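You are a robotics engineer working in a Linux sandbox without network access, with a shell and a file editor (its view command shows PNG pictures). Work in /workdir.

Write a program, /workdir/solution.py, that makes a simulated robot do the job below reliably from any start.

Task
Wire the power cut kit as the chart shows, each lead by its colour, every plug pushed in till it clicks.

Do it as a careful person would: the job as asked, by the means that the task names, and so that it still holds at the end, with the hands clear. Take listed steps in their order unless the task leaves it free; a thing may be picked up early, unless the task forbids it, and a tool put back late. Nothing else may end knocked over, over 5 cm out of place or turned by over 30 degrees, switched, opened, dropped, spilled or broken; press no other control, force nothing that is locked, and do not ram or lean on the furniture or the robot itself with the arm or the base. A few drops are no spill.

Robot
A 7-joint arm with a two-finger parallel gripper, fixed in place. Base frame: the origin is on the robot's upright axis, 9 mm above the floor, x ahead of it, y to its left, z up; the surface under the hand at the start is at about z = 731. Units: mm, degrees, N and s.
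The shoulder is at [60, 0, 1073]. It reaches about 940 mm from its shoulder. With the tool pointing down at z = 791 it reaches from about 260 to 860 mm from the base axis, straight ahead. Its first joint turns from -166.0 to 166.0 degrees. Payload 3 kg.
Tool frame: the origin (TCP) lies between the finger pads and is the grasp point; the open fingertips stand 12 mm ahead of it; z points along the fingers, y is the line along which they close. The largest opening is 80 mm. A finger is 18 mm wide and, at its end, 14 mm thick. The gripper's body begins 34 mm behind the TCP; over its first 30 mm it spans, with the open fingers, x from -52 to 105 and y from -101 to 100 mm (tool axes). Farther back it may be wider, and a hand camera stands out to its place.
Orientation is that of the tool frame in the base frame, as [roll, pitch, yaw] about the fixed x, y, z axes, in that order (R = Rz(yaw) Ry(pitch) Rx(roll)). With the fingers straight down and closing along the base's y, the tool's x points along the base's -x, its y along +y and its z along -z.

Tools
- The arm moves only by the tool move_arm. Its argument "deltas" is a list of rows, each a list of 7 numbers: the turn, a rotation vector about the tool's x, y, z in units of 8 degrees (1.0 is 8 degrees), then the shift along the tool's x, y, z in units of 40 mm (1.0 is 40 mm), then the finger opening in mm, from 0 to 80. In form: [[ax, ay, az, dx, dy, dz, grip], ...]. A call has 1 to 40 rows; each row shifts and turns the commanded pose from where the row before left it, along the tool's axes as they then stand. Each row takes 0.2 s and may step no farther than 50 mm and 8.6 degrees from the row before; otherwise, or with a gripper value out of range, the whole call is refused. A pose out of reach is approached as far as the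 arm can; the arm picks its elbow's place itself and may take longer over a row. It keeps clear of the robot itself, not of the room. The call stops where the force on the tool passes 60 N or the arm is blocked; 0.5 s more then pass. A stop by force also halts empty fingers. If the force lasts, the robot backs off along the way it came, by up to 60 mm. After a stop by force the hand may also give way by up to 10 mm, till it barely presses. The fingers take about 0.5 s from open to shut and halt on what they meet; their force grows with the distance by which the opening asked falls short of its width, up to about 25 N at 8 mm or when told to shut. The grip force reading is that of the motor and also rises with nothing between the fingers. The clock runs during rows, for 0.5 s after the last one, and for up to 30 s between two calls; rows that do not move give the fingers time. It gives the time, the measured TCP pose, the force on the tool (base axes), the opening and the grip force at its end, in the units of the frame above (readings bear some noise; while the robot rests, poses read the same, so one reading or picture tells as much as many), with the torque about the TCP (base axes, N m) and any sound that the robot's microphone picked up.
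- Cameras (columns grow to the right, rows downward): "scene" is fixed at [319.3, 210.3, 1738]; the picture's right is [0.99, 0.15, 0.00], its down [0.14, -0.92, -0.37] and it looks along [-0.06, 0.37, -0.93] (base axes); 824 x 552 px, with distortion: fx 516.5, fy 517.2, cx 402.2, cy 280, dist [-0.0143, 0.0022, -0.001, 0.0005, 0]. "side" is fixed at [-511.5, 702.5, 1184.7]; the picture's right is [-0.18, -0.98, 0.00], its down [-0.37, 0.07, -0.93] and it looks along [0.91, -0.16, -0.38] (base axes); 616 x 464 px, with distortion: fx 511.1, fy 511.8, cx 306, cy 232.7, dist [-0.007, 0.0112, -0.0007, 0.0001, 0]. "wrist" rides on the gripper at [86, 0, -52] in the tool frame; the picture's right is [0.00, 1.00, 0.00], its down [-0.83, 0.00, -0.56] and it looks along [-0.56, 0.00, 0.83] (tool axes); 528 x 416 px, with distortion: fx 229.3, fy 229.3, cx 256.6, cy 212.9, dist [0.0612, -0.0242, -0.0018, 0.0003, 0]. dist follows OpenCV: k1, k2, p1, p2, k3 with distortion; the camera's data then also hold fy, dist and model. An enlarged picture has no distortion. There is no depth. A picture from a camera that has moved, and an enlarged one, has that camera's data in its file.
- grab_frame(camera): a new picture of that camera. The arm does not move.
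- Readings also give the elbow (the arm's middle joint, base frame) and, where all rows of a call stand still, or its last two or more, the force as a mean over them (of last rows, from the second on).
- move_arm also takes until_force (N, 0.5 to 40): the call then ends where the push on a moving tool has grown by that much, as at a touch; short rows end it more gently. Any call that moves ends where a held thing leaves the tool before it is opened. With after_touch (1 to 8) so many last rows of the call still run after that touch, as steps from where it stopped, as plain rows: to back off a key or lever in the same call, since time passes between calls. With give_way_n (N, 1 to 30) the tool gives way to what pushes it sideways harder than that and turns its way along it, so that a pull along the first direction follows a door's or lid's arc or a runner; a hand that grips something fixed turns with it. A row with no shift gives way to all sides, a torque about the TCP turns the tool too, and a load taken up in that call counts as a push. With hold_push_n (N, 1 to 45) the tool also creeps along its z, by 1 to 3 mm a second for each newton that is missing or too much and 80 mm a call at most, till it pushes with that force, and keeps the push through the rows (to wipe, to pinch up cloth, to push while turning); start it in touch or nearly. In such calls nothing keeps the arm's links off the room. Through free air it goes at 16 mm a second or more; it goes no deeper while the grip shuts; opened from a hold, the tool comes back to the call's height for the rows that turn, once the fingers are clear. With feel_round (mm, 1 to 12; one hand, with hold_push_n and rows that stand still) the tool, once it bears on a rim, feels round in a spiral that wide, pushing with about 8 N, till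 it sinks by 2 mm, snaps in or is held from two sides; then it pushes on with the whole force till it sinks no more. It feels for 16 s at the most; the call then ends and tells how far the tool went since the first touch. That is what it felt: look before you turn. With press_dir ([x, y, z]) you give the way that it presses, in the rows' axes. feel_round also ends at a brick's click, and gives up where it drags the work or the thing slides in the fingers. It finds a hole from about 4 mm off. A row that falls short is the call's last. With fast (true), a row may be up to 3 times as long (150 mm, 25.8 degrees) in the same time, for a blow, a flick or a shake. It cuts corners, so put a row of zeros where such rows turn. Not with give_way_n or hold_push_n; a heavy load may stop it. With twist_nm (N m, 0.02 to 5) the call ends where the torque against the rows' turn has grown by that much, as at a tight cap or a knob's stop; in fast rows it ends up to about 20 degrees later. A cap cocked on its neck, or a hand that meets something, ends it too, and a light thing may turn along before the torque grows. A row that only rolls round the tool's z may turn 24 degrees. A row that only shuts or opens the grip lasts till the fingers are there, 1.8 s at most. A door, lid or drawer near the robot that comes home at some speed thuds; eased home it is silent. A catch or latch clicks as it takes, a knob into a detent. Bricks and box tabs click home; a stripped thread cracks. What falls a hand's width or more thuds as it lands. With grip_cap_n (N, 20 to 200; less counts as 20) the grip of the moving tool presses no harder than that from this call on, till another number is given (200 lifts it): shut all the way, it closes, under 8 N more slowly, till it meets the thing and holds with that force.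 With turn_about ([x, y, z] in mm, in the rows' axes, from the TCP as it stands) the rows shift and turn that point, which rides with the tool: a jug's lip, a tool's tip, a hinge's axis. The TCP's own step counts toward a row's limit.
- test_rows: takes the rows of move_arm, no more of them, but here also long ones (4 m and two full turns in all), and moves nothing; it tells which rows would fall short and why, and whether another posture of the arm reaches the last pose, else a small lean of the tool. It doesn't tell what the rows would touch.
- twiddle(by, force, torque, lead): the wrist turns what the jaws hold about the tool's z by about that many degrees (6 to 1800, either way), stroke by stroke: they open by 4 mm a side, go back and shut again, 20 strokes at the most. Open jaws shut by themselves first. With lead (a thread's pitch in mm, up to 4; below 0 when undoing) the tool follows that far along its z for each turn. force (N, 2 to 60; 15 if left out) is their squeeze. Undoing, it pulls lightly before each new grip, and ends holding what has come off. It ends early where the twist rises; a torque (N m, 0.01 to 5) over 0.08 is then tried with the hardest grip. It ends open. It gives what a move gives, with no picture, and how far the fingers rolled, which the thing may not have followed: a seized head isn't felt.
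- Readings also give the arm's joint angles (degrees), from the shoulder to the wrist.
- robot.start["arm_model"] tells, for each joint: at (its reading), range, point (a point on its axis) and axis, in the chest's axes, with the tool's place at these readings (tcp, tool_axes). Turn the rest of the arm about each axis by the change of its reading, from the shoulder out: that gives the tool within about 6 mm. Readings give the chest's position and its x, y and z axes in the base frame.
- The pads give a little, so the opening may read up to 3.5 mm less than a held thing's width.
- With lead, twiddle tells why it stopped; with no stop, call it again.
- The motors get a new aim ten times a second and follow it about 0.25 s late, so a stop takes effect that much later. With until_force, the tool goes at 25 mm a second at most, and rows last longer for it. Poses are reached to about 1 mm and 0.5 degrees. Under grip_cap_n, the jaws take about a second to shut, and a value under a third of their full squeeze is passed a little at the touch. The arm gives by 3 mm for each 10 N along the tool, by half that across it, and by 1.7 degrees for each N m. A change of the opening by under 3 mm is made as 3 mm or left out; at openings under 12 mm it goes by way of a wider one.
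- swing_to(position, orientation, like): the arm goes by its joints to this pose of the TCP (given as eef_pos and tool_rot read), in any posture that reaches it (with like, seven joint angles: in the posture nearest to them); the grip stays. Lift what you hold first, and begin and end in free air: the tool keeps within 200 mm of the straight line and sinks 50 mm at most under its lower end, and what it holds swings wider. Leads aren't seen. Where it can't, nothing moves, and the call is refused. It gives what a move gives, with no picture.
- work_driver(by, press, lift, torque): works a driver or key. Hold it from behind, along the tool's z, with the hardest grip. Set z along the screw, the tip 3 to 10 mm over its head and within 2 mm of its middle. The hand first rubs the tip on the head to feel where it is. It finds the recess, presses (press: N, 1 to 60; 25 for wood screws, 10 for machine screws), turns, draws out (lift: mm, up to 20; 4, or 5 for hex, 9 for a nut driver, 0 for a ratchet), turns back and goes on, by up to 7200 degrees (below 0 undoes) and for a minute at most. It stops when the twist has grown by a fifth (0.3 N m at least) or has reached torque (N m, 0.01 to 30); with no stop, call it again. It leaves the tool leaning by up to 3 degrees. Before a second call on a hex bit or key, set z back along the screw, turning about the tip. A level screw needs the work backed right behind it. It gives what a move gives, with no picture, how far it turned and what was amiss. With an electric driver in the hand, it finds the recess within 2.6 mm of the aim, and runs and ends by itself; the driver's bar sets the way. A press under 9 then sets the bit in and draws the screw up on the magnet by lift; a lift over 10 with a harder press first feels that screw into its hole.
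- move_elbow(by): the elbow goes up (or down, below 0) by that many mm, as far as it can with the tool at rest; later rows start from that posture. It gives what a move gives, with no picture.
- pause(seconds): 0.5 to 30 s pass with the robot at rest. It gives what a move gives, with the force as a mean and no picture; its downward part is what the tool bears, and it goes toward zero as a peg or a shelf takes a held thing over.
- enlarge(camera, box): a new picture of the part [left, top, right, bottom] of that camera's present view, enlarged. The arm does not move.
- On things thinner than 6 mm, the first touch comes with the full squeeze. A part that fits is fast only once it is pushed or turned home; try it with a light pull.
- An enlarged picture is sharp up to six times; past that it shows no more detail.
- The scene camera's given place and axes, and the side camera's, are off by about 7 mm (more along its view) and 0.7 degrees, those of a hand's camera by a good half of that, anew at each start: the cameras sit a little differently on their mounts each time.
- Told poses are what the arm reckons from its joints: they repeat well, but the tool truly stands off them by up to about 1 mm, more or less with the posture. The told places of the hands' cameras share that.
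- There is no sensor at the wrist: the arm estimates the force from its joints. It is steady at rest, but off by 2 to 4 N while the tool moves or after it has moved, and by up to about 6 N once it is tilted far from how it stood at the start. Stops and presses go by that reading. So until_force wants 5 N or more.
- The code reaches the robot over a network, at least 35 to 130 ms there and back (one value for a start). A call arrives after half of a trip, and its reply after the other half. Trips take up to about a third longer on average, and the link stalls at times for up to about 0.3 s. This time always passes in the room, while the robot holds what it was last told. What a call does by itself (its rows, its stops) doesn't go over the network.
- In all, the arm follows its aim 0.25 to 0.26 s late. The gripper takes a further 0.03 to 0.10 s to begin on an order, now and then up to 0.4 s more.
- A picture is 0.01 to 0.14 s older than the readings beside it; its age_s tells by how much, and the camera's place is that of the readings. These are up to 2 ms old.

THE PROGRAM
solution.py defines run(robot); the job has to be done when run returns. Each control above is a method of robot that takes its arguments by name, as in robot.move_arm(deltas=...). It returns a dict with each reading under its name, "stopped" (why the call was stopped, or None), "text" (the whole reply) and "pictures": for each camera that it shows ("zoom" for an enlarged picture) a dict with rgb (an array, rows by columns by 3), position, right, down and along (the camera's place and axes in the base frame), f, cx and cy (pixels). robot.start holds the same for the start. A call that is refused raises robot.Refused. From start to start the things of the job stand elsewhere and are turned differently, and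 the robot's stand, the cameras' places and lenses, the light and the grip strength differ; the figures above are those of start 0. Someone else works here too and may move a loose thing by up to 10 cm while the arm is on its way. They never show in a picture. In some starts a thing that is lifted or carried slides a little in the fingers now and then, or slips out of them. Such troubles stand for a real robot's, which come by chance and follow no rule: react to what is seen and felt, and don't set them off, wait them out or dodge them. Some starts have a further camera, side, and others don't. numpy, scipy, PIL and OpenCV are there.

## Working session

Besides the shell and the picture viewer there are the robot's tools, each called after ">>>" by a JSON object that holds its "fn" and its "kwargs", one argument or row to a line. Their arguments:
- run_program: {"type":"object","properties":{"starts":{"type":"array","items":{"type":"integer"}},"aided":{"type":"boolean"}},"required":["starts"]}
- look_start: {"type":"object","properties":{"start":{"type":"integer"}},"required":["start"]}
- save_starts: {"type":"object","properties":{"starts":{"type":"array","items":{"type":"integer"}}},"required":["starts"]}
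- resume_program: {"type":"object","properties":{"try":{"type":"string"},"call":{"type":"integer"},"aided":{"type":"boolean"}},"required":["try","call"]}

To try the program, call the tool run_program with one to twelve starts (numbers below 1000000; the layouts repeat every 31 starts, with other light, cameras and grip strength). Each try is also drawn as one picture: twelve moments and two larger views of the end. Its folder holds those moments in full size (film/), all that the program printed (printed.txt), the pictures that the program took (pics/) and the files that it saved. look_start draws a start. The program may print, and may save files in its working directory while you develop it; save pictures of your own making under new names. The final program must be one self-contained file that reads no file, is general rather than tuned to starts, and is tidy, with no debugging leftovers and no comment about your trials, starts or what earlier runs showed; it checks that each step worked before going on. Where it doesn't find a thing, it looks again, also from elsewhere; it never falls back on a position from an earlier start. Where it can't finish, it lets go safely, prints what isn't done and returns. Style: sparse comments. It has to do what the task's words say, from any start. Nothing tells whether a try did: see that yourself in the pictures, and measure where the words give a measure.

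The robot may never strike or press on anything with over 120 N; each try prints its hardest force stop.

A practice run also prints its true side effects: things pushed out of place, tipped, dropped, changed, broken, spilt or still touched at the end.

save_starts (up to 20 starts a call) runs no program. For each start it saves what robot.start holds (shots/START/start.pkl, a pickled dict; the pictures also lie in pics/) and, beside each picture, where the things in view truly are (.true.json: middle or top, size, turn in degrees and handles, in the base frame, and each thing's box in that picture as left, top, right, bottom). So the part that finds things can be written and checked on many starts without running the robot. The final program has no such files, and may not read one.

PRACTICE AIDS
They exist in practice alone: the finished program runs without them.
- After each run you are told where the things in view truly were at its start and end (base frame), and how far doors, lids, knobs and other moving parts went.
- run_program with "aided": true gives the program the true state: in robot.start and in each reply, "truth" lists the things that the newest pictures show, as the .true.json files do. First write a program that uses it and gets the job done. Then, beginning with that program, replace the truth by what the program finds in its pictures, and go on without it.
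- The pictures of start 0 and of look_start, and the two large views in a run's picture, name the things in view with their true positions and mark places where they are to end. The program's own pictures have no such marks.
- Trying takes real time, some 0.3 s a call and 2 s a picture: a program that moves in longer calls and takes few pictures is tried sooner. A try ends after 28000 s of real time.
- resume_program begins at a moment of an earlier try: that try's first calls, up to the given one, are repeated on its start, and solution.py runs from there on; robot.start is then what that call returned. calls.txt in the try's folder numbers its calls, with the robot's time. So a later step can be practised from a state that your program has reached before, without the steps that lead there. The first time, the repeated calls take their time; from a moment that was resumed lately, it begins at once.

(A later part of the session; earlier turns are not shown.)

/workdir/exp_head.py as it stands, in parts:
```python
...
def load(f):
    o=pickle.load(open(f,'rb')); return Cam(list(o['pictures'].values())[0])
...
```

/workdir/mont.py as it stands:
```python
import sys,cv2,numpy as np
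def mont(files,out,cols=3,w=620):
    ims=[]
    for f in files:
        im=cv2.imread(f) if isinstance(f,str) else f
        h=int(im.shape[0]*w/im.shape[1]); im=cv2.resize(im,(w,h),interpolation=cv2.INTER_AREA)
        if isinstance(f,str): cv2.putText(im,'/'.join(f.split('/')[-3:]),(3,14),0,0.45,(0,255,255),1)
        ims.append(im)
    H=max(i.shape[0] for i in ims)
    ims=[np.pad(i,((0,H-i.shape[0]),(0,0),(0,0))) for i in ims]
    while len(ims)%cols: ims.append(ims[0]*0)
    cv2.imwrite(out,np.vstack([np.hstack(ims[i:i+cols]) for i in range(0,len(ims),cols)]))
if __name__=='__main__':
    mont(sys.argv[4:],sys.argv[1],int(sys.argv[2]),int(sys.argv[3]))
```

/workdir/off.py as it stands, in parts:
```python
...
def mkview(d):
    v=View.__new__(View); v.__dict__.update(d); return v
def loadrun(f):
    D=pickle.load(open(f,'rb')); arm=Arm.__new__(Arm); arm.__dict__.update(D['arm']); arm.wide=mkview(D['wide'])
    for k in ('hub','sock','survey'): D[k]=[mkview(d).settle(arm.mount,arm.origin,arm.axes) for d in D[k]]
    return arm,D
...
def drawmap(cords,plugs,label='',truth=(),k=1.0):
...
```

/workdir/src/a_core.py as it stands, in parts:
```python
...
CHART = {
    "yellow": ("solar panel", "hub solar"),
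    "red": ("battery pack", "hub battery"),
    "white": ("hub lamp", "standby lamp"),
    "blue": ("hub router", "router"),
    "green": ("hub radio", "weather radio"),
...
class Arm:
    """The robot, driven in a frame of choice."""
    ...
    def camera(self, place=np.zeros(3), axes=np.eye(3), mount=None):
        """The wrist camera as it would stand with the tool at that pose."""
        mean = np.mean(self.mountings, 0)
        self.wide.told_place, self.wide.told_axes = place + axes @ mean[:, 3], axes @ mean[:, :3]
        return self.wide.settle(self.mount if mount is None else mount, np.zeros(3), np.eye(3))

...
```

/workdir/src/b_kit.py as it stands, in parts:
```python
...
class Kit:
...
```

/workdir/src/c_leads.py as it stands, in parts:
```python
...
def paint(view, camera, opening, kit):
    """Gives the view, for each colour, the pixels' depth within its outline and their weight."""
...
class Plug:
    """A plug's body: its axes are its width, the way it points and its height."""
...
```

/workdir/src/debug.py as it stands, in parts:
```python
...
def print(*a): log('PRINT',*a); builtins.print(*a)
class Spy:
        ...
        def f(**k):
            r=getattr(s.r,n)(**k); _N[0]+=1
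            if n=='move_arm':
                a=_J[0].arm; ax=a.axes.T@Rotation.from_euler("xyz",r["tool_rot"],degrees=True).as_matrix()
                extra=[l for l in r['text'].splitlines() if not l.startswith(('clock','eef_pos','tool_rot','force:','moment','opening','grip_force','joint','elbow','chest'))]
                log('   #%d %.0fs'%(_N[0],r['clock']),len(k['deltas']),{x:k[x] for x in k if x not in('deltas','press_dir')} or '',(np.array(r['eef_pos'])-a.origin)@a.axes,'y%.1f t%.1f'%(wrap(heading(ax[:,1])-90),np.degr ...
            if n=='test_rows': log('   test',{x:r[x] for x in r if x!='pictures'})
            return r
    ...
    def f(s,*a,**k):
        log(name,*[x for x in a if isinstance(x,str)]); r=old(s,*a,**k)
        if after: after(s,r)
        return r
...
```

>>> {"fn": "run_program", "kwargs": {
  "starts": [0,9,13]
}}

```text
start 0: the program ran to its end; ended at 733 s after 514 calls; force stops 0; side effects: none; picture: runs/012_start0/film.png
truly, at the start (base frame, mm): yellow lead middle [210.0, 511.0, 733.0]; yellow plug middle [171.0, 588.0, 737.0], turned -19.0 degrees; yellow plug middle [274.0, 617.0, 737.0], turned -16.0 degrees; red lead middle [10.0, 709.0, 733.0]; red plug middle [27.0, 779.0, 737.0], turned -68.0 degrees; red plug middle [126.0, 762.0, 737.0], turned -46.0 degrees; white lead middle [377.0, 452.0, 736.0]; white plug middle [379.0, 553.0, 737.0], turned -31.0 degrees; white plug middle [468.0, 515.0, 737.0], turned -31.0 degrees; blue lead middle [362.0, 454.0, 735.0]; blue plug middle [294.0, 548.0, 737.0], turned 0.0 degrees; blue plug middle [452.0, 542.0, 737.0], turned -20.0 degrees; green lead middle [465.0, 335.0, 733.0]; green plug middle [497.0, 437.0, 737.0], turned -62.0 degrees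; green plug middle [590.0, 320.0, 736.0], turned -68.0 degrees
truly, at the end (base frame, mm): yellow lead middle [192.0, 640.0, 754.0]; yellow plug middle [152.0, 765.0, 770.0], turned -32.0 degrees; yellow plug middle [320.0, 655.0, 770.0], turned -34.0 degrees; red lead middle [237.0, 604.0, 757.0]; red plug middle [241.0, 706.0, 771.0], turned -31.0 degrees; red plug middle [355.0, 631.0, 770.0], turned -31.0 degrees; white lead middle [426.0, 487.0, 754.0]; white plug middle [391.0, 609.0, 770.0], turned -31.0 degrees; white plug middle [522.0, 523.0, 771.0], turned -31.0 degrees; blue lead middle [449.0, 443.0, 745.0]; blue plug middle [426.0, 585.0, 770.0], turned -30.0 degrees; blue plug middle [546.0, 445.0, 737.0], turned -33.0 degrees; green lead middle [526.0, 436.0, 752.0]; green plug middle [461.0, 563.0, 770.0], turned -29.0 degrees; green plug middle [657.0, 438.0, 768.0], turned -36.0 degrees; wiring chart middle [560.0, 870.0, 990.0], turned -34.0 degrees
the lead caught on something or slipped out
the lead caught on something or slipped out
the lead caught on something or slipped out
the lead caught on something or slipped out
Not plugged in: ['router']

start 9: the program ran to its end; ended at 635 s after 432 calls; force stops 0; side effects: none; picture: runs/012_start9/film.png
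truly, at the start (base frame, mm): yellow lead middle [188.0, 644.0, 744.0]; yellow plug middle [212.0, 780.0, 747.0], turned -24.0 degrees; yellow plug middle [298.0, 621.0, 747.0], turned -54.0 degrees; red lead middle [55.0, 698.0, 744.0]; red plug middle [71.0, 809.0, 747.0], turned -18.0 degrees; red plug middle [137.0, 745.0, 747.0], turned -31.0 degrees; white lead middle [410.0, 441.0, 745.0]; white plug middle [388.0, 551.0, 747.0], turned -16.0 degrees; white plug middle [483.0, 513.0, 747.0], turned -9.0 degrees; blue lead middle [328.0, 448.0, 744.0]; blue plug middle [347.0, 547.0, 747.0], turned -47.0 degrees; blue plug middle [441.0, 483.0, 747.0], turned -46.0 degrees; green lead middle [538.0, 333.0, 744.0]; green plug middle [579.0, 404.0, 747.0], turned -82.0 degrees; green plug middle [663.0, 335.0, 747.0], turned -67.0 degrees
truly, at the end (base frame, mm): yellow lead middle [236.0, 668.0, 764.0]; yellow plug middle [217.0, 794.0, 781.0], turned -40.0 degrees; yellow plug middle [367.0, 661.0, 781.0], turned -43.0 degrees; red lead middle [273.0, 630.0, 766.0]; red plug middle [297.0, 723.0, 781.0], turned -41.0 degrees; red plug middle [398.0, 633.0, 781.0], turned -44.0 degrees; white lead middle [445.0, 479.0, 765.0]; white plug middle [430.0, 605.0, 781.0], turned -40.0 degrees; white plug middle [548.0, 502.0, 781.0], turned -41.0 degrees; blue lead middle [468.0, 461.0, 768.0]; blue plug middle [462.0, 579.0, 781.0], turned -42.0 degrees; blue plug middle [600.0, 457.0, 781.0], turned -41.0 degrees; green lead middle [533.0, 415.0, 768.0]; green plug middle [494.0, 550.0, 781.0], turned -37.0 degrees; green plug middle [668.0, 397.0, 780.0], turned -42.0 degrees
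the lead caught on something or slipped out
the lead caught on something or slipped out
the lead caught on something or slipped out
Not plugged in: []

start 13: the program ran to its end; ended at 1161 s after 710 calls; force stops 0; side effects: none; picture: runs/012_start13/film.png
truly, at the start (base frame, mm): yellow lead middle [194.0, 513.0, 742.0]; yellow plug middle [193.0, 604.0, 745.0], turned -41.0 degrees; yellow plug middle [298.0, 571.0, 745.0], turned -55.0 degrees; red lead middle [-8.0, 684.0, 742.0]; red plug middle [91.0, 726.0, 745.0], turned -91.0 degrees; red plug middle [62.0, 692.0, 745.0], turned -45.0 degrees; white lead middle [302.0, 364.0, 738.0]; white plug middle [358.0, 467.0, 746.0], turned -47.0 degrees; white plug middle [394.0, 368.0, 745.0], turned -42.0 degrees; blue lead middle [361.0, 451.0, 742.0]; blue plug middle [399.0, 534.0, 745.0], turned -71.0 degrees; blue plug middle [447.0, 484.0, 745.0], turned -3.0 degrees; green lead middle [557.0, 300.0, 742.0]; green plug middle [568.0, 421.0, 745.0], turned -33.0 degrees; green plug middle [648.0, 330.0, 745.0], turned -25.0 degrees
truly, at the end (base frame, mm): yellow lead middle [204.0, 523.0, 742.0]; yellow plug middle [208.0, 618.0, 745.0], turned -39.0 degrees; yellow plug middle [308.0, 575.0, 745.0], turned -60.0 degrees; red lead middle [158.0, 561.0, 743.0]; red plug middle [182.0, 670.0, 745.0], turned -40.0 degrees; red plug middle [248.0, 598.0, 745.0], turned -31.0 degrees; white lead middle [397.0, 376.0, 743.0]; white plug middle [406.0, 481.0, 745.0], turned -34.0 degrees; white plug middle [497.0, 422.0, 745.0], turned -33.0 degrees; blue lead middle [353.0, 408.0, 742.0]; blue plug middle [367.0, 515.0, 745.0], turned -42.0 degrees; blue plug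 middle [454.0, 442.0, 745.0], turned -19.0 degrees; green lead middle [526.0, 287.0, 742.0]; green plug middle [533.0, 394.0, 745.0], turned -39.0 degrees; green plug middle [627.0, 328.0, 745.0], turned -35.0 degrees
the plug did not go into the weather radio socket
the plug did not go into the hub solar socket
the plug did not go into the standby lamp socket
the plug did not go into the solar panel socket
the plug did not go into the hub lamp socket
the plug did not go into the hub radio socket
the plug did not go into the hub battery socket
the plug did not go into the router socket
the plug did not go into the standby lamp socket
the plug did not go into the hub solar socket
the plug did not go into the hub lamp socket
the plug did not go into the hub router socket
the plug did not go into the solar panel socket
the plug did not go into the hub battery socket
the plug did not go into the weather radio socket
the plug did not go into the hub radio socket
Not plugged in: ['solar panel', 'battery pack', 'hub solar', 'hub battery', 'hub lamp', 'hub router', 'hub radio', 'standby lamp', 'router', 'weather radio']
```

```bash
cd /workdir; cut -c1-330 runs/012_start13/log.txt | sed -n '12,85p' | grep -v "o 80"
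```

```text
   #21 20s 5  [-430.  -215.4  164.9] y-0.0 t8.1 F [ 0.6 -1.2 -1.7] o 79.9  
   #23 22s 4  [-322.3 -115.1  170.1] y0.1 t-10.2 F [ 0.8 -0.6 -0.4] o 79.9  
   #25 23s 4  [-214.9 -215.9  164.5] y-0.1 t8.0 F [-0.6  0.5  0.9] o 79.9  
   #27 25s 4  [-107.3 -115.3  169.9] y0.2 t-10.3 F [-0.7 -2.1 -0.9] o 79.9  
   #29 26s 4  [   0.5 -216.   164.8] y0.2 t8.1 F [ 0.4  0.  -0.1] o 79.9  
   #31 28s 4  [ 108.2 -115.7  170.8] y0.2 t-10.1 F [-0.9 -1.1 -1.4] o 79.9  
   #33 30s 4  [ 215.2 -214.7  164.9] y0.0 t8.0 F [-0.  -0.3  0.2] o 79.9  
   #35 32s 4  [ 323.  -115.1  170.4] y0.1 t-10.0 F [ 0.4 -1.6 -1.2] o 79.9  
   #37 35s 4  [ 430.  -214.2  164.8] y-0.3 t7.8 F [-0.2 -0.8  0.6] o 79.9  
BENCH 1 9 views 10 loose 0 seated
sockets [[-287.  -177.7  -78.3  -39.1   -0.    39.1   78.3  156.8  225.7  317.2]
 [   2.    -0.1   -0.1   -0.3   -0.1    0.2    0.3    1.2    1.     0.7]
 [  39.    39.1   38.9   39.1   39.    39.    38.9   38.8   38.8   39.3]] mount [ 1.5  1.2 -0.  -0.1 -0.3  0.2]
touch_table
   #39 39s 9  [111.2 -60.3  69.5] y-0.2 t19.7 F [-1.3  0.9 -0.2] o 14.1  
   #40 42s 2 {'until_force': 9} [111.1 -60.2  21.7] y-0.2 t19.7 F [ 0.3 -0.8  1.5] o 14.1  
   #41 45s 21 {'until_force': 6} [111.1 -61.   15.6] y-0.2 t19.7 F [-0.2  0.3  2.2] o 14.1 STOP stopped in row 14: the force on the tool changed by as much as was asked; the commanded pose now lies on the row's line, as far along as the tool got
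   #42 46s 2  [110.9 -61.6  83.4] y-0.3 t19.7 F [-2.2 -1.6 -0.3] o 14.1  
choose
   test {'stopped': None, 'text': 'every row is in reach', 'every row is in reach': ''}
CHOSE weather radio green [299.4 -76.9   5.7] yaw 10 pitch -2 roll 1 w 11.0 mis 0.53 | grip [301.5 -88.7  15.6] yaw 10 tilt 28 o 25 cost 8  
take
   #44 50s 5  [301.5 -88.3  86.2] y10.2 t28.4 F [-1.8 -1.1 -1.8] o 25.2  
   #46 54s 2 {'until_force': 9} [301.7 -88.2  23.5] y10.2 t28.4 F [-0.6  0.1  1.4] o 25.2  
   #47 55s 4 {'until_force': 9} [301.6 -88.3  16.9] y10.2 t28.4 F [ 0.9 -1.3  1.6] o 25.2  
   #48 57s 1  [300.6 -88.5  16.4] y10.1 t28.6 F [ 0.8 -0.4  3. ] o 11.1  mean force: [0.16, -0.82, 2.24]
plug_in weather radio
   #49 60s 2 {'until_force': 14} [300.2 -88.5  67.8] y10.2 t28.4 F [ 0.2 -1.8 -0.1] o 11.1  
   #50 62s 2 {'until_force': 14} [316.  -48.   67.5] y0.2 t30.0 F [-1.3 -1.1 -1. ] o 11.1  
   #51 64s 1 {'until_force': 14} [316.3 -41.8  47.3] y0.2 t30.0 F [-0.4 -0.5  0.4] o 11.1  
   #52 64s 1  [316.9 -38.1  47.9] y-0.3 t29.6 F [ 0.1 -0.5 -0.6] o 11.1  
   #53 65s 1  [317.2 -38.2  47.8] y0.2 t29.6 F [ 0.6 -0.1 -0.4] o 11.1  
   #54 67s 11 {'until_force': 6} [317.9 -30.5  48.1] y0.2 t29.6 F [ 0.  -2.1 -0.2] o 11.1 STOP stopped in row 8: the force on the tool changed by as much as was asked; the commanded pose now lies on the row's line, as far along as the tool got
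   #55 84s 3 {'hold_push_n': 30, 'feel_round': 4} [316.7 -27.6  54.1] y0.0 t28.9 F [-5.2 -9.6 -3.6] o 11.1  mean force: [-5.44, -6.99, -1.01] | the tool went since the first touch: [0.4, 3.0, 6.0]
   #56 85s 1  [316.5 -27.8  53.9] y-0.4 t29.1 F [-3.8 -7.2 -2.2] o 11.1  
   #57 86s 1  [316.5 -27.8  54. ] y-0.4 t29.1 F [-3.  -3.2 -4.4] o 11.1  
   #58 87s 2  [317.2 -34.8  55.9] y-0.5 t29.5 F [-0.5  1.6  0.6] o 11.1  
PRINT the plug did not go into the weather radio socket
lay_down
   #59 88s 1 {'until_force': 14} [317.1 -34.8  54.5] y-0.5 t29.4 F [-0.6  1.3  1.1] o 11.1  
   #60 91s 2 {'until_force': 14} [ 299.4 -102.5   54.9] y0.0 t29.5 F [-0.6  0.9 -0.4] o 11.1  
   #61 93s 1 {'until_force': 9} [ 300.6 -102.2   20.3] y-0.1 t29.8 F [-0.7 -1.6  4.9] o 11.1  
let_go
   #62 95s 1  [ 300.7 -102.1   20.3] y-0.1 t29.8 F [-1.3 -1.1 -0.1] o 19.2  mean force: [-1.63, -0.24, -0.14]
   #63 96s 3  [ 299.5 -121.3   81.8] y0.3 t29.5 F [-0.1 -1.2 -0.5] o 19.2  
survey
   #64 98s 6  [ 408.8 -115.2  169.2] y0.0 t-9.8 F [-0.6 -0.  -0.9] o 79.9  
   #66 100s 4  [ 304.4 -214.8  165.3] y-0.0 t8.0 F [ 0.2  0.  -0.3] o 79.9  
   #68 102s 4  [ 198.8 -115.   169.6] y0.1 t-9.9 F [ 0.1 -0.9 -1.8] o 79.9  
   #70 104s 4  [  95.  -213.7  165.5] y-0.1 t7.9 F [-0.4 -1.  -1.5] o 79.9  
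   #72 105s 4  [  -9.9 -113.9  170.5] y-0.2 t-9.8 F [-0.8 -1.9 -1.1] o 79.9  
   #74 107s 4  [-114.8 -213.8  165.3] y-0.1 t8.3 F [ 0.4 -1.1  0.9] o 79.9  
   #76 109s 4  [-219.8 -114.2  170.6] y-0.1 t-10.2 F [ 0.5 -1.2 -2.2] o 79.9  
   #78 110s 4  [-324.  -214.1  165.1] y-0.4 t8.2 F [ 0.1 -1.3 -0.7] o 79.9  
   #80 112s 4  [-428.4 -113.6  171. ] y0.0 t-10.0 F [ 0.8 -0.6 -1.8] o 79.9  
BENCH 2 9 views 10 loose 0 seated
choose
   test {'stopped': None, 'text': 'every row is in reach', 'every row is in reach': ''}
CHOSE hub solar yellow [-125.1  -84.6    5.3] yaw -21 pitch -1 roll -1 w 12.4 mis 0.47 | grip [-129.3  -95.8   15.1] yaw -21 tilt 29 o 25 cost 3  
take
   #83 117s 7  [-128.6  -94.8   85.9] y-20.9 t28.6 F [ 0.2 -0.7  1.4] o 24.8  
   #85 120s 2 {'until_force': 9} [-128.5  -94.7   23.3] y-20.9 t28.7 F [-0.8 -1.1  0.5] o 24.8  
   #86 122s 5 {'until_force': 9} [-129.4  -95.5   15.3] y-20.4 t28.6 F [-0.4 -1.1  1.8] o 24.8  
   #87 123s 1  [-129.4  -95.5   15.4] y-20.4 t28.7 F [-0.6 -0.8  1.7] o 10.7  mean force: [-0.9, -0.46, 1.62]
plug_in hub solar
   #88 126s 2 {'until_force': 14} [-128.8  -96.    67.9] y-20.4 t28.6 F [-0.1 -1.2 -1.3] o 10.7  
   #89 129s 3 {'until_force': 14} [-78.2 -48.7  68.9] y0.1 t29.3 F [-1.3 -0.6 -0.1] o 10.7  
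   #90 130s 1 {'until_force': 14} [-78.3 -42.6  47.5] y0.0 t29.2 F [-2.1 -1.5  2.3] o 10.7  
   #91 131s 1  [-78.5 -38.8  47.3] y0.0 t29.2 F [-1.5 -1.8  0.7] o 10.7  
   #92 134s 11 {'until_force': 6} [-78.7 -31.8  46.4] y0.1 t29.2 F [-0.6 -1.8 -0.7] o 10.7 STOP stopped in row 10: the force on the tool changed by as much as was asked; the commanded pose now lies on the row's line, as far along as the tool got
   #93 151s 3 {'hold_push_n': 30, 'feel_round': 4} [-78.3 -29.9  49.3] y0.4 t29.1 F [-2.2 -9.  -2.7] o 10.7  mean force: [-5.49, -6.35, -0.75] | the tool went since the first touch: [1.2, 1.3, 2.6]
   #94 152s 1  [-78.2 -29.8  49.4] y0.4 t28.8 F [-0.3 -7.1 -2.8] o 10.7  
   #95 153s 1  [-78.2 -29.8  49.4] y0.4 t28.9 F [-1.5 -4.  -4.5] o 10.7  
   #96 154s 2  [-77.8 -34.9  51.5] y0.3 t29.4 F [-1.3  1.8 -0.5] o 10.7  
```

```bash
cd /workdir && for s in 0 9; do grep -A4 "^touch" runs/012_start$s/log.txt | cut -c1-200; grep -B1 "PRINT" runs/012_start$s/log.txt | cut -c1-250; grep hold_push runs/012_start$s/log.txt | cut -c48-260 | head -4; done
```

```text
touch_table
   #39 36s 12  [-39.8 -60.6  70.3] y-0.1 t19.9 F [0.9 0.1 0.7] o 13.7  
   #40 39s 2 {'until_force': 9} [-39.6 -60.2  22.3] y-0.1 t20.0 F [ 1.1 -0.7 -1.2] o 13.7  
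   #41 42s 21 {'until_force': 6} [-39.5 -61.3  13.2] y-0.1 t20.0 F [ 2.2 -0.6  1.6] o 13.7 STOP stopped in row 16: the force on the tool changed by as much as was asked; the commanded pose now lies on
   #42 43s 2  [-40.  -61.5  83.3] y-0.1 t19.9 F [ 2.   0.6 -0.1] o 13.7  
   #347 519s 8 {'until_force': 14} [-186.6 -177.1   55. ] y49.0 t-0.0 F [ 5.2  4.7 -1. ] o 2.8 STOP stopped in row 6: the force on the tool changed by as much as was asked; the commanded pose now lies on the row's line, as far along as the tool got
PRINT the lead caught on something or slipped out
--
   #373 548s 7 {'until_force': 14} [-218.7 -166.1   55.2] y6.8 t0.4 F [ 8.2  3.2 -0.9] o 3.1 STOP stopped in row 7: the force on the tool changed by as much as was asked; the commanded pose now lies on the row's line, as far along as the tool got
PRINT the lead caught on something or slipped out
--
   #448 646s 6 {'until_force': 14} [ 164.7 -173.    55.7] y-38.8 t0.5 F [-3.9  5.7 -1.9] o 3.1 STOP stopped in row 4: the force on the tool changed by as much as was asked; the commanded pose now lies on the row's line, as far along as the tool got
PRINT the lead caught on something or slipped out
--
   #485 697s 5 {'until_force': 14} [ 197.7 -213.2   56.4] y5.0 t0.4 F [-1.9  6.5  0.7] o 3.1 STOP stopped in row 5: the force on the tool changed by as much as was asked; the commanded pose now lies on the row's line, as far along as the tool got
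PRINT the lead caught on something or slipped out
--
BENCH 19 4 views 1 loose 9 seated
PRINT Not plugged in: ['router']
4} [318.1 -22.8  47. ] y-0.0 t28.2 F [ 1.3 -0.7 -1.5] o 11.5 STOP mean force: [-7.27, -11.88, 0.61] | the tool went since the first touch: [2.1, 5.4, 0.5] | heard: snap | stopped in row 3: it sank and bears again,
 4} [ 84.2 -24.8  50.7] y-0.0 t26.6 F [ 1.8 -0.8  2.6] o 16.2 STOP mean force: [-3.11, -9.09, 0.68] | the tool went since the first touch: [3.4, 5.2, 2.1] | heard: snap | stopped in row 3: it sank and bears again,
: 4} [-286.1  -23.4   48.2] y-2.1 t28.5 F [ 3.9 -0.8  0.5] o 12.3 STOP mean force: [-2.72, -10.04, 1.21] | the tool went since the first touch: [2.2, 5.5, 0.3] | heard: snap | stopped in row 3: it sank and bears a
: 4} [-84.1 -24.8  49.2] y-0.5 t27.8 F [ 3.  -0.4 -0.7] o 12.3 STOP mean force: [-5.43, -11.23, 0.34] | the tool went since the first touch: [4.0, 6.8, 0.2] | heard: snap | stopped in row 3: it sank and bears agai
touch_table
   #39 42s 12  [-39.9 -49.5  69.5] y0.3 t20.0 F [ 0.3 -0.4  2.7] o 14.0  
   #40 44s 2 {'until_force': 9} [-39.6 -50.3  21.2] y0.2 t20.0 F [-0.1 -1.4  0.1] o 14.0  
   #41 48s 21 {'until_force': 6} [-39.5 -50.4  13.5] y0.2 t20.0 F [-0.  -0.6  0.4] o 14.0 STOP stopped in row 16: the force on the tool changed by as much as was asked; the commanded pose now lies on 
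   #42 49s 2  [-39.  -51.1  83.2] y0.2 t20.0 F [0.9 0.3 1.6] o 14.0  
   #332 503s 8 {'until_force': 14} [-130.6 -163.9   56.3] y74.3 t0.2 F [ 3.8  5.4 -0.2] o 2.1 STOP stopped in row 4: the force on the tool changed by as much as was asked; the commanded pose now lies on the row's line, as far along as the tool got
PRINT the lead caught on something or slipped out
--
   #350 531s 12 {'until_force': 14} [-194.  -161.5   54.6] y50.2 t-0.1 F [ 3.8  4.8 -0.2] o 3.1 STOP stopped in row 6: the force on the tool changed by as much as was asked; the commanded pose now lies on the row's line, as far along as the tool got
PRINT the lead caught on something or slipped out
--
   #368 555s 7 {'until_force': 14} [-212.6 -149.2   54.6] y-11.5 t0.3 F [ 4.3  5.7 -0.7] o 2.1 STOP stopped in row 4: the force on the tool changed by as much as was asked; the commanded pose now lies on the row's line, as far along as the tool got
PRINT the lead caught on something or slipped out
--
BENCH 15 9 views 0 loose 10 seated
PRINT Not plugged in: []
4} [-84.9 -24.7  48.7] y-2.4 t27.6 F [ 1.  -3.8  1.1] o 11.7 STOP mean force: [-9.59, -10.88, 0.45] | the tool went since the first touch: [3.9, 6.3, 0.1] | heard: snap | stopped in row 3: it sank and bears again,
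 4} [-285.6  -24.7   49.6] y-0.7 t27.5 F [-1.4 -4.9  3.9] o 11.7 STOP mean force: [-8.63, -10.53, 3.02] | the tool went since the first touch: [5.6, 5.6, 0.7] | heard: snap | stopped in row 3: it sank and bears ag
: 4} [156.7 -26.7  51.1] y0.3 t26.5 F [ 0.2 -1.9 -2. ] o 11.7 STOP mean force: [-9.05, -9.23, 1.3] | the tool went since the first touch: [5.0, 6.2, 1.3] | heard: snap | stopped in row 3: it sank and bears again, 
: 4} [ -0.1 -26.6  50.1] y0.3 t27.2 F [-2.2  0.1 -0.4] o 11.7 STOP mean force: [-9.56, -7.39, 1.55] | the tool went since the first touch: [5.1, 5.7, 2.5] | heard: snap | stopped in row 3: it sank and bears again,
```

```bash
cd /workdir && cat >> off.py <<'EOF'
def loadbench(f,analyse=True):
    D=pickle.load(open(f,'rb')); arm=Arm.__new__(Arm); arm.__dict__.update(D['arm']); arm.wide=mkview(D['wide'])
    kit=Kit(**D['kit']); vs=[]
    for d in D['views']:
        d['rgb']=cv2.imdecode(d['rgb'],1); v=mkview(d); vs.append(paint(v,arm.camera(),80,kit) if analyse else v)
    return arm,kit,vs,D
def savedmap(f,k=1.0):
    D=pickle.load(open(f,'rb'))
    P=[Plug(**p) for p in D['loose'].values()]+[Plug([c for c in CHART if n in CHART[c]][0],D['kit']['sockets'][n]-12*Y,0) for n in D['seated']]
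    return drawmap(D['cords'],P,f.split('/')[-2]+' '+f[-6:-4],k=k)
EOF
cat > maps.py <<'EOF'
from off import *
# maps.py rundir n n n
fs=[]; d=None
for a in sys.argv[1:]:
    if not a.isdigit(): d=a
    else: fs.append(f'runs/{d}/bench{int(a):02d}.pkl')
fs=fs or sorted(glob.glob(f'runs/{d}/bench*.pkl'))
mont([savedmap(f) for f in fs],'v/a.jpg',2 if len(fs)<9 else 3,800 if len(fs)<9 else 620)
EOF
python3 -c "
from off import *
for s in (0,9,13):
    arm,D=loadrun(f'v/cal_{s}.pkl'); print(arm.origin,arm.mount,D['sockets'][:,2])
    for i in (1,2):
        a,k,v,B=loadbench(f'runs/012_start{s}/bench0{i}.pkl',False); print(a.origin,a.mount,k.sockets['hub lamp'],np.array([p['place'][2] for p in B['loose'].values()]))
"; python3 maps.py 012_start0 1 2 3 5 7 8 9 10 11 12 13 14 15 16 17 18 19; grep CHOSE runs/012_start0/log.txt | cut -c7-
```

```text
[398.03 620.6  731.  ] [ 1.76  3.5   1.83 -0.01  0.18  0.03] [39.32 39.37 39.29 39.38 39.24 39.2  39.34 39.12 39.1  36.75]
[397.84 620.89 731.73] [ 1.68  3.18  1.89 -0.17  0.25  0.  ] [-0.04  0.16 38.96] [4.46 4.8  5.6  5.78 6.06 5.82 5.41 5.28 4.35 2.93]
[397.84 620.89 731.  ] [ 1.68  3.18  1.89 -0.17  0.25  0.  ] [-0.04  0.16 39.7 ] [5.37 5.88 6.07 5.92 6.68 6.39 5.56 6.43 5.41]
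[439.49 616.13 741.  ] [ 0.65 -0.29  2.75 -0.51 -0.2   0.32] [40.14 39.84 40.   40.25 40.23 40.16 40.26 40.18 40.04 39.46]
[439.87 616.15 742.1 ] [ 0.53 -0.16  2.89 -0.48 -0.23  0.32] [-0.02 -0.03 39.02] [4.61 4.76 4.42 4.61 5.68 6.25 5.51 5.54 5.45 5.9 ]
[439.87 616.15 741.7 ] [ 0.53 -0.16  2.89 -0.48 -0.23  0.32] [-0.02 -0.03 39.42] [5.35 4.7  5.2  6.38 6.21 5.89 5.6  5.48 6.07]
[448.22 566.71 740.  ] [ 1.78  1.22 -0.01 -0.07 -0.31  0.19] [36.93 36.99 37.13 37.24 37.22 37.19 37.36 37.19 37.12 37.6 ]
[448.33 566.85 738.35] [ 1.46  1.16 -0.02 -0.13 -0.26  0.2 ] [-0.   -0.06 39.04] [6.87 6.82 6.6  6.27 8.55 7.62 7.24 7.27 7.79 7.42]
[448.33 566.85 740.1 ] [ 1.46  1.16 -0.02 -0.13 -0.26  0.2 ] [-0.   -0.06 37.29] [4.71 5.33 4.86 5.03 6.57 5.75 5.81 5.9  5.99 5.77]
weather radio green [ 325.3 -146.2    3.6] yaw -36 pitch -1 roll -6 w 12.3 mis 0.36 | grip [ 318.2 -155.8   13.4] yaw -36 tilt 28 o 25 cost 5  
hub radio green [183.1 -90.6   5.4] yaw 16 pitch -3 roll 1 w 14.9 mis 0.39 | grip [ 186.3 -102.1   15.3] yaw 16 tilt 28 o 28 cost 14  
solar panel yellow [-173.1 -149.3    5.3] yaw 13 pitch -1 roll -1 w 12.5 mis 0.43 | grip [-170.4 -161.    15.1] yaw 13 tilt 28 o 25 cost 5  
hub solar yellow [-108.8  -65.2    5.3] yaw -37 pitch -2 roll 4 w 12.6 mis 0.50 | grip [-116.   -74.8   15.2] yaw -37 tilt 28 o 25 cost 11  
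hub lamp white [ 20.4 -66.2   6. ] yaw 1 pitch -0 roll 2 w 12.5 mis 0.52 | grip [ 20.6 -78.2  15.7] yaw 1 tilt 29 o 25 cost 0  
hub router blue [ -47.8 -116.9    5.7] yaw 33 pitch 1 roll 5 w 12.6 mis 0.51 | grip [ -41.3 -127.1   15.4] yaw 33 tilt 29 o 25 cost 3  
router blue [ 88.2 -37.1   6.6] yaw 18 pitch -0 roll -2 w 12.5 mis 0.53 | grip [ 112.5 -132.8   12.5] yaw -8 tilt 0 o 13 cost 69 CORD REST [ 190.5 -164.5   11.9] -25
standby lamp white [ 233.  -158.5    5.9] yaw -78 pitch -4 roll 0 w 12.6 mis 0.40 | grip [ 221.3 -161.    16. ] yaw -78 tilt 27 o 25 cost 19  
hub battery red [-305.4  -28.     6.1] yaw -13 pitch 1 roll -3 w 12.6 mis 0.63 | grip [-314.1  -67.3   12.5] yaw -10 tilt 0 o 13 cost 27 CORD REST [-317.3 -130.2   12.4] 3
hub battery red [-319.5  -89.7    5.6] yaw 4 pitch -1 roll 1 w 12.5 mis 0.41 | grip [-318.6 -101.7   15.4] yaw 4 tilt 28 o 25 cost 6  
battery pack red [-278.9  -86.4    6.3] yaw 53 pitch -2 roll 2 w 12.5 mis 0.51 | grip [-168.1 -157.9   12.5] yaw 82 tilt 0 o 13 cost 93 CORD REST [-208.4 -197.5   12.2] 29
battery pack red [-272.2  -87.1    6.1] yaw 52 pitch -0 roll 2 w 12.5 mis 0.55 | grip [-191.5 -157.7   12.5] yaw 52 tilt 0 o 13 cost 75 CORD REST [-230.6 -173.    12.4] 0
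battery pack red [-251.2 -131.8    5.8] yaw 54 pitch 0 roll 2 w 12.5 mis 0.43 | grip [-222.3 -153.9   12.5] yaw 50 tilt 0 o 13 cost 27 CORD REST [-215.9 -102.4   12.7] -3
battery pack red [-215.2  -67.1    6.3] yaw 11 pitch -4 roll -4 w 12.5 mis 0.48 | grip [-212.8  -78.8   16.4] yaw 11 tilt 27 o 25 cost 22  
router blue [197.4 -29.7   6.8] yaw -39 pitch -3 roll -4 w 12.6 mis 0.52 | grip [ 120.  -150.2   25.3] yaw -58 tilt 0 o 13 cost 111 CORD REST [ 225.9 -208.2   24.5] -19
router blue [127.9 -66.5   7.2] yaw -2 pitch -4 roll 0 w 12.6 mis 0.46 | grip [127.9 -66.5  18.2] yaw -2 tilt 0 o 21 cost 31  REST [199.9 -66.   17. ] 0
router blue [193.8 -72.5  17.9] yaw -33 pitch 5 roll 4 w 12.5 mis 0.71 | grip [ 153.8 -141.2   12.5] yaw -23 tilt 0 o 13 cost 61 CORD REST [ 210.3 -229.4    0.6] 10
router blue [ 159.5 -137.8    5.1] yaw -5 pitch -1 roll -1 w 12.5 mis 0.40 | grip [ 157.  -166.    12.5] yaw -7 tilt 0 o 13 cost 21 CORD REST [219.4 -94.3  13.4] -2
```

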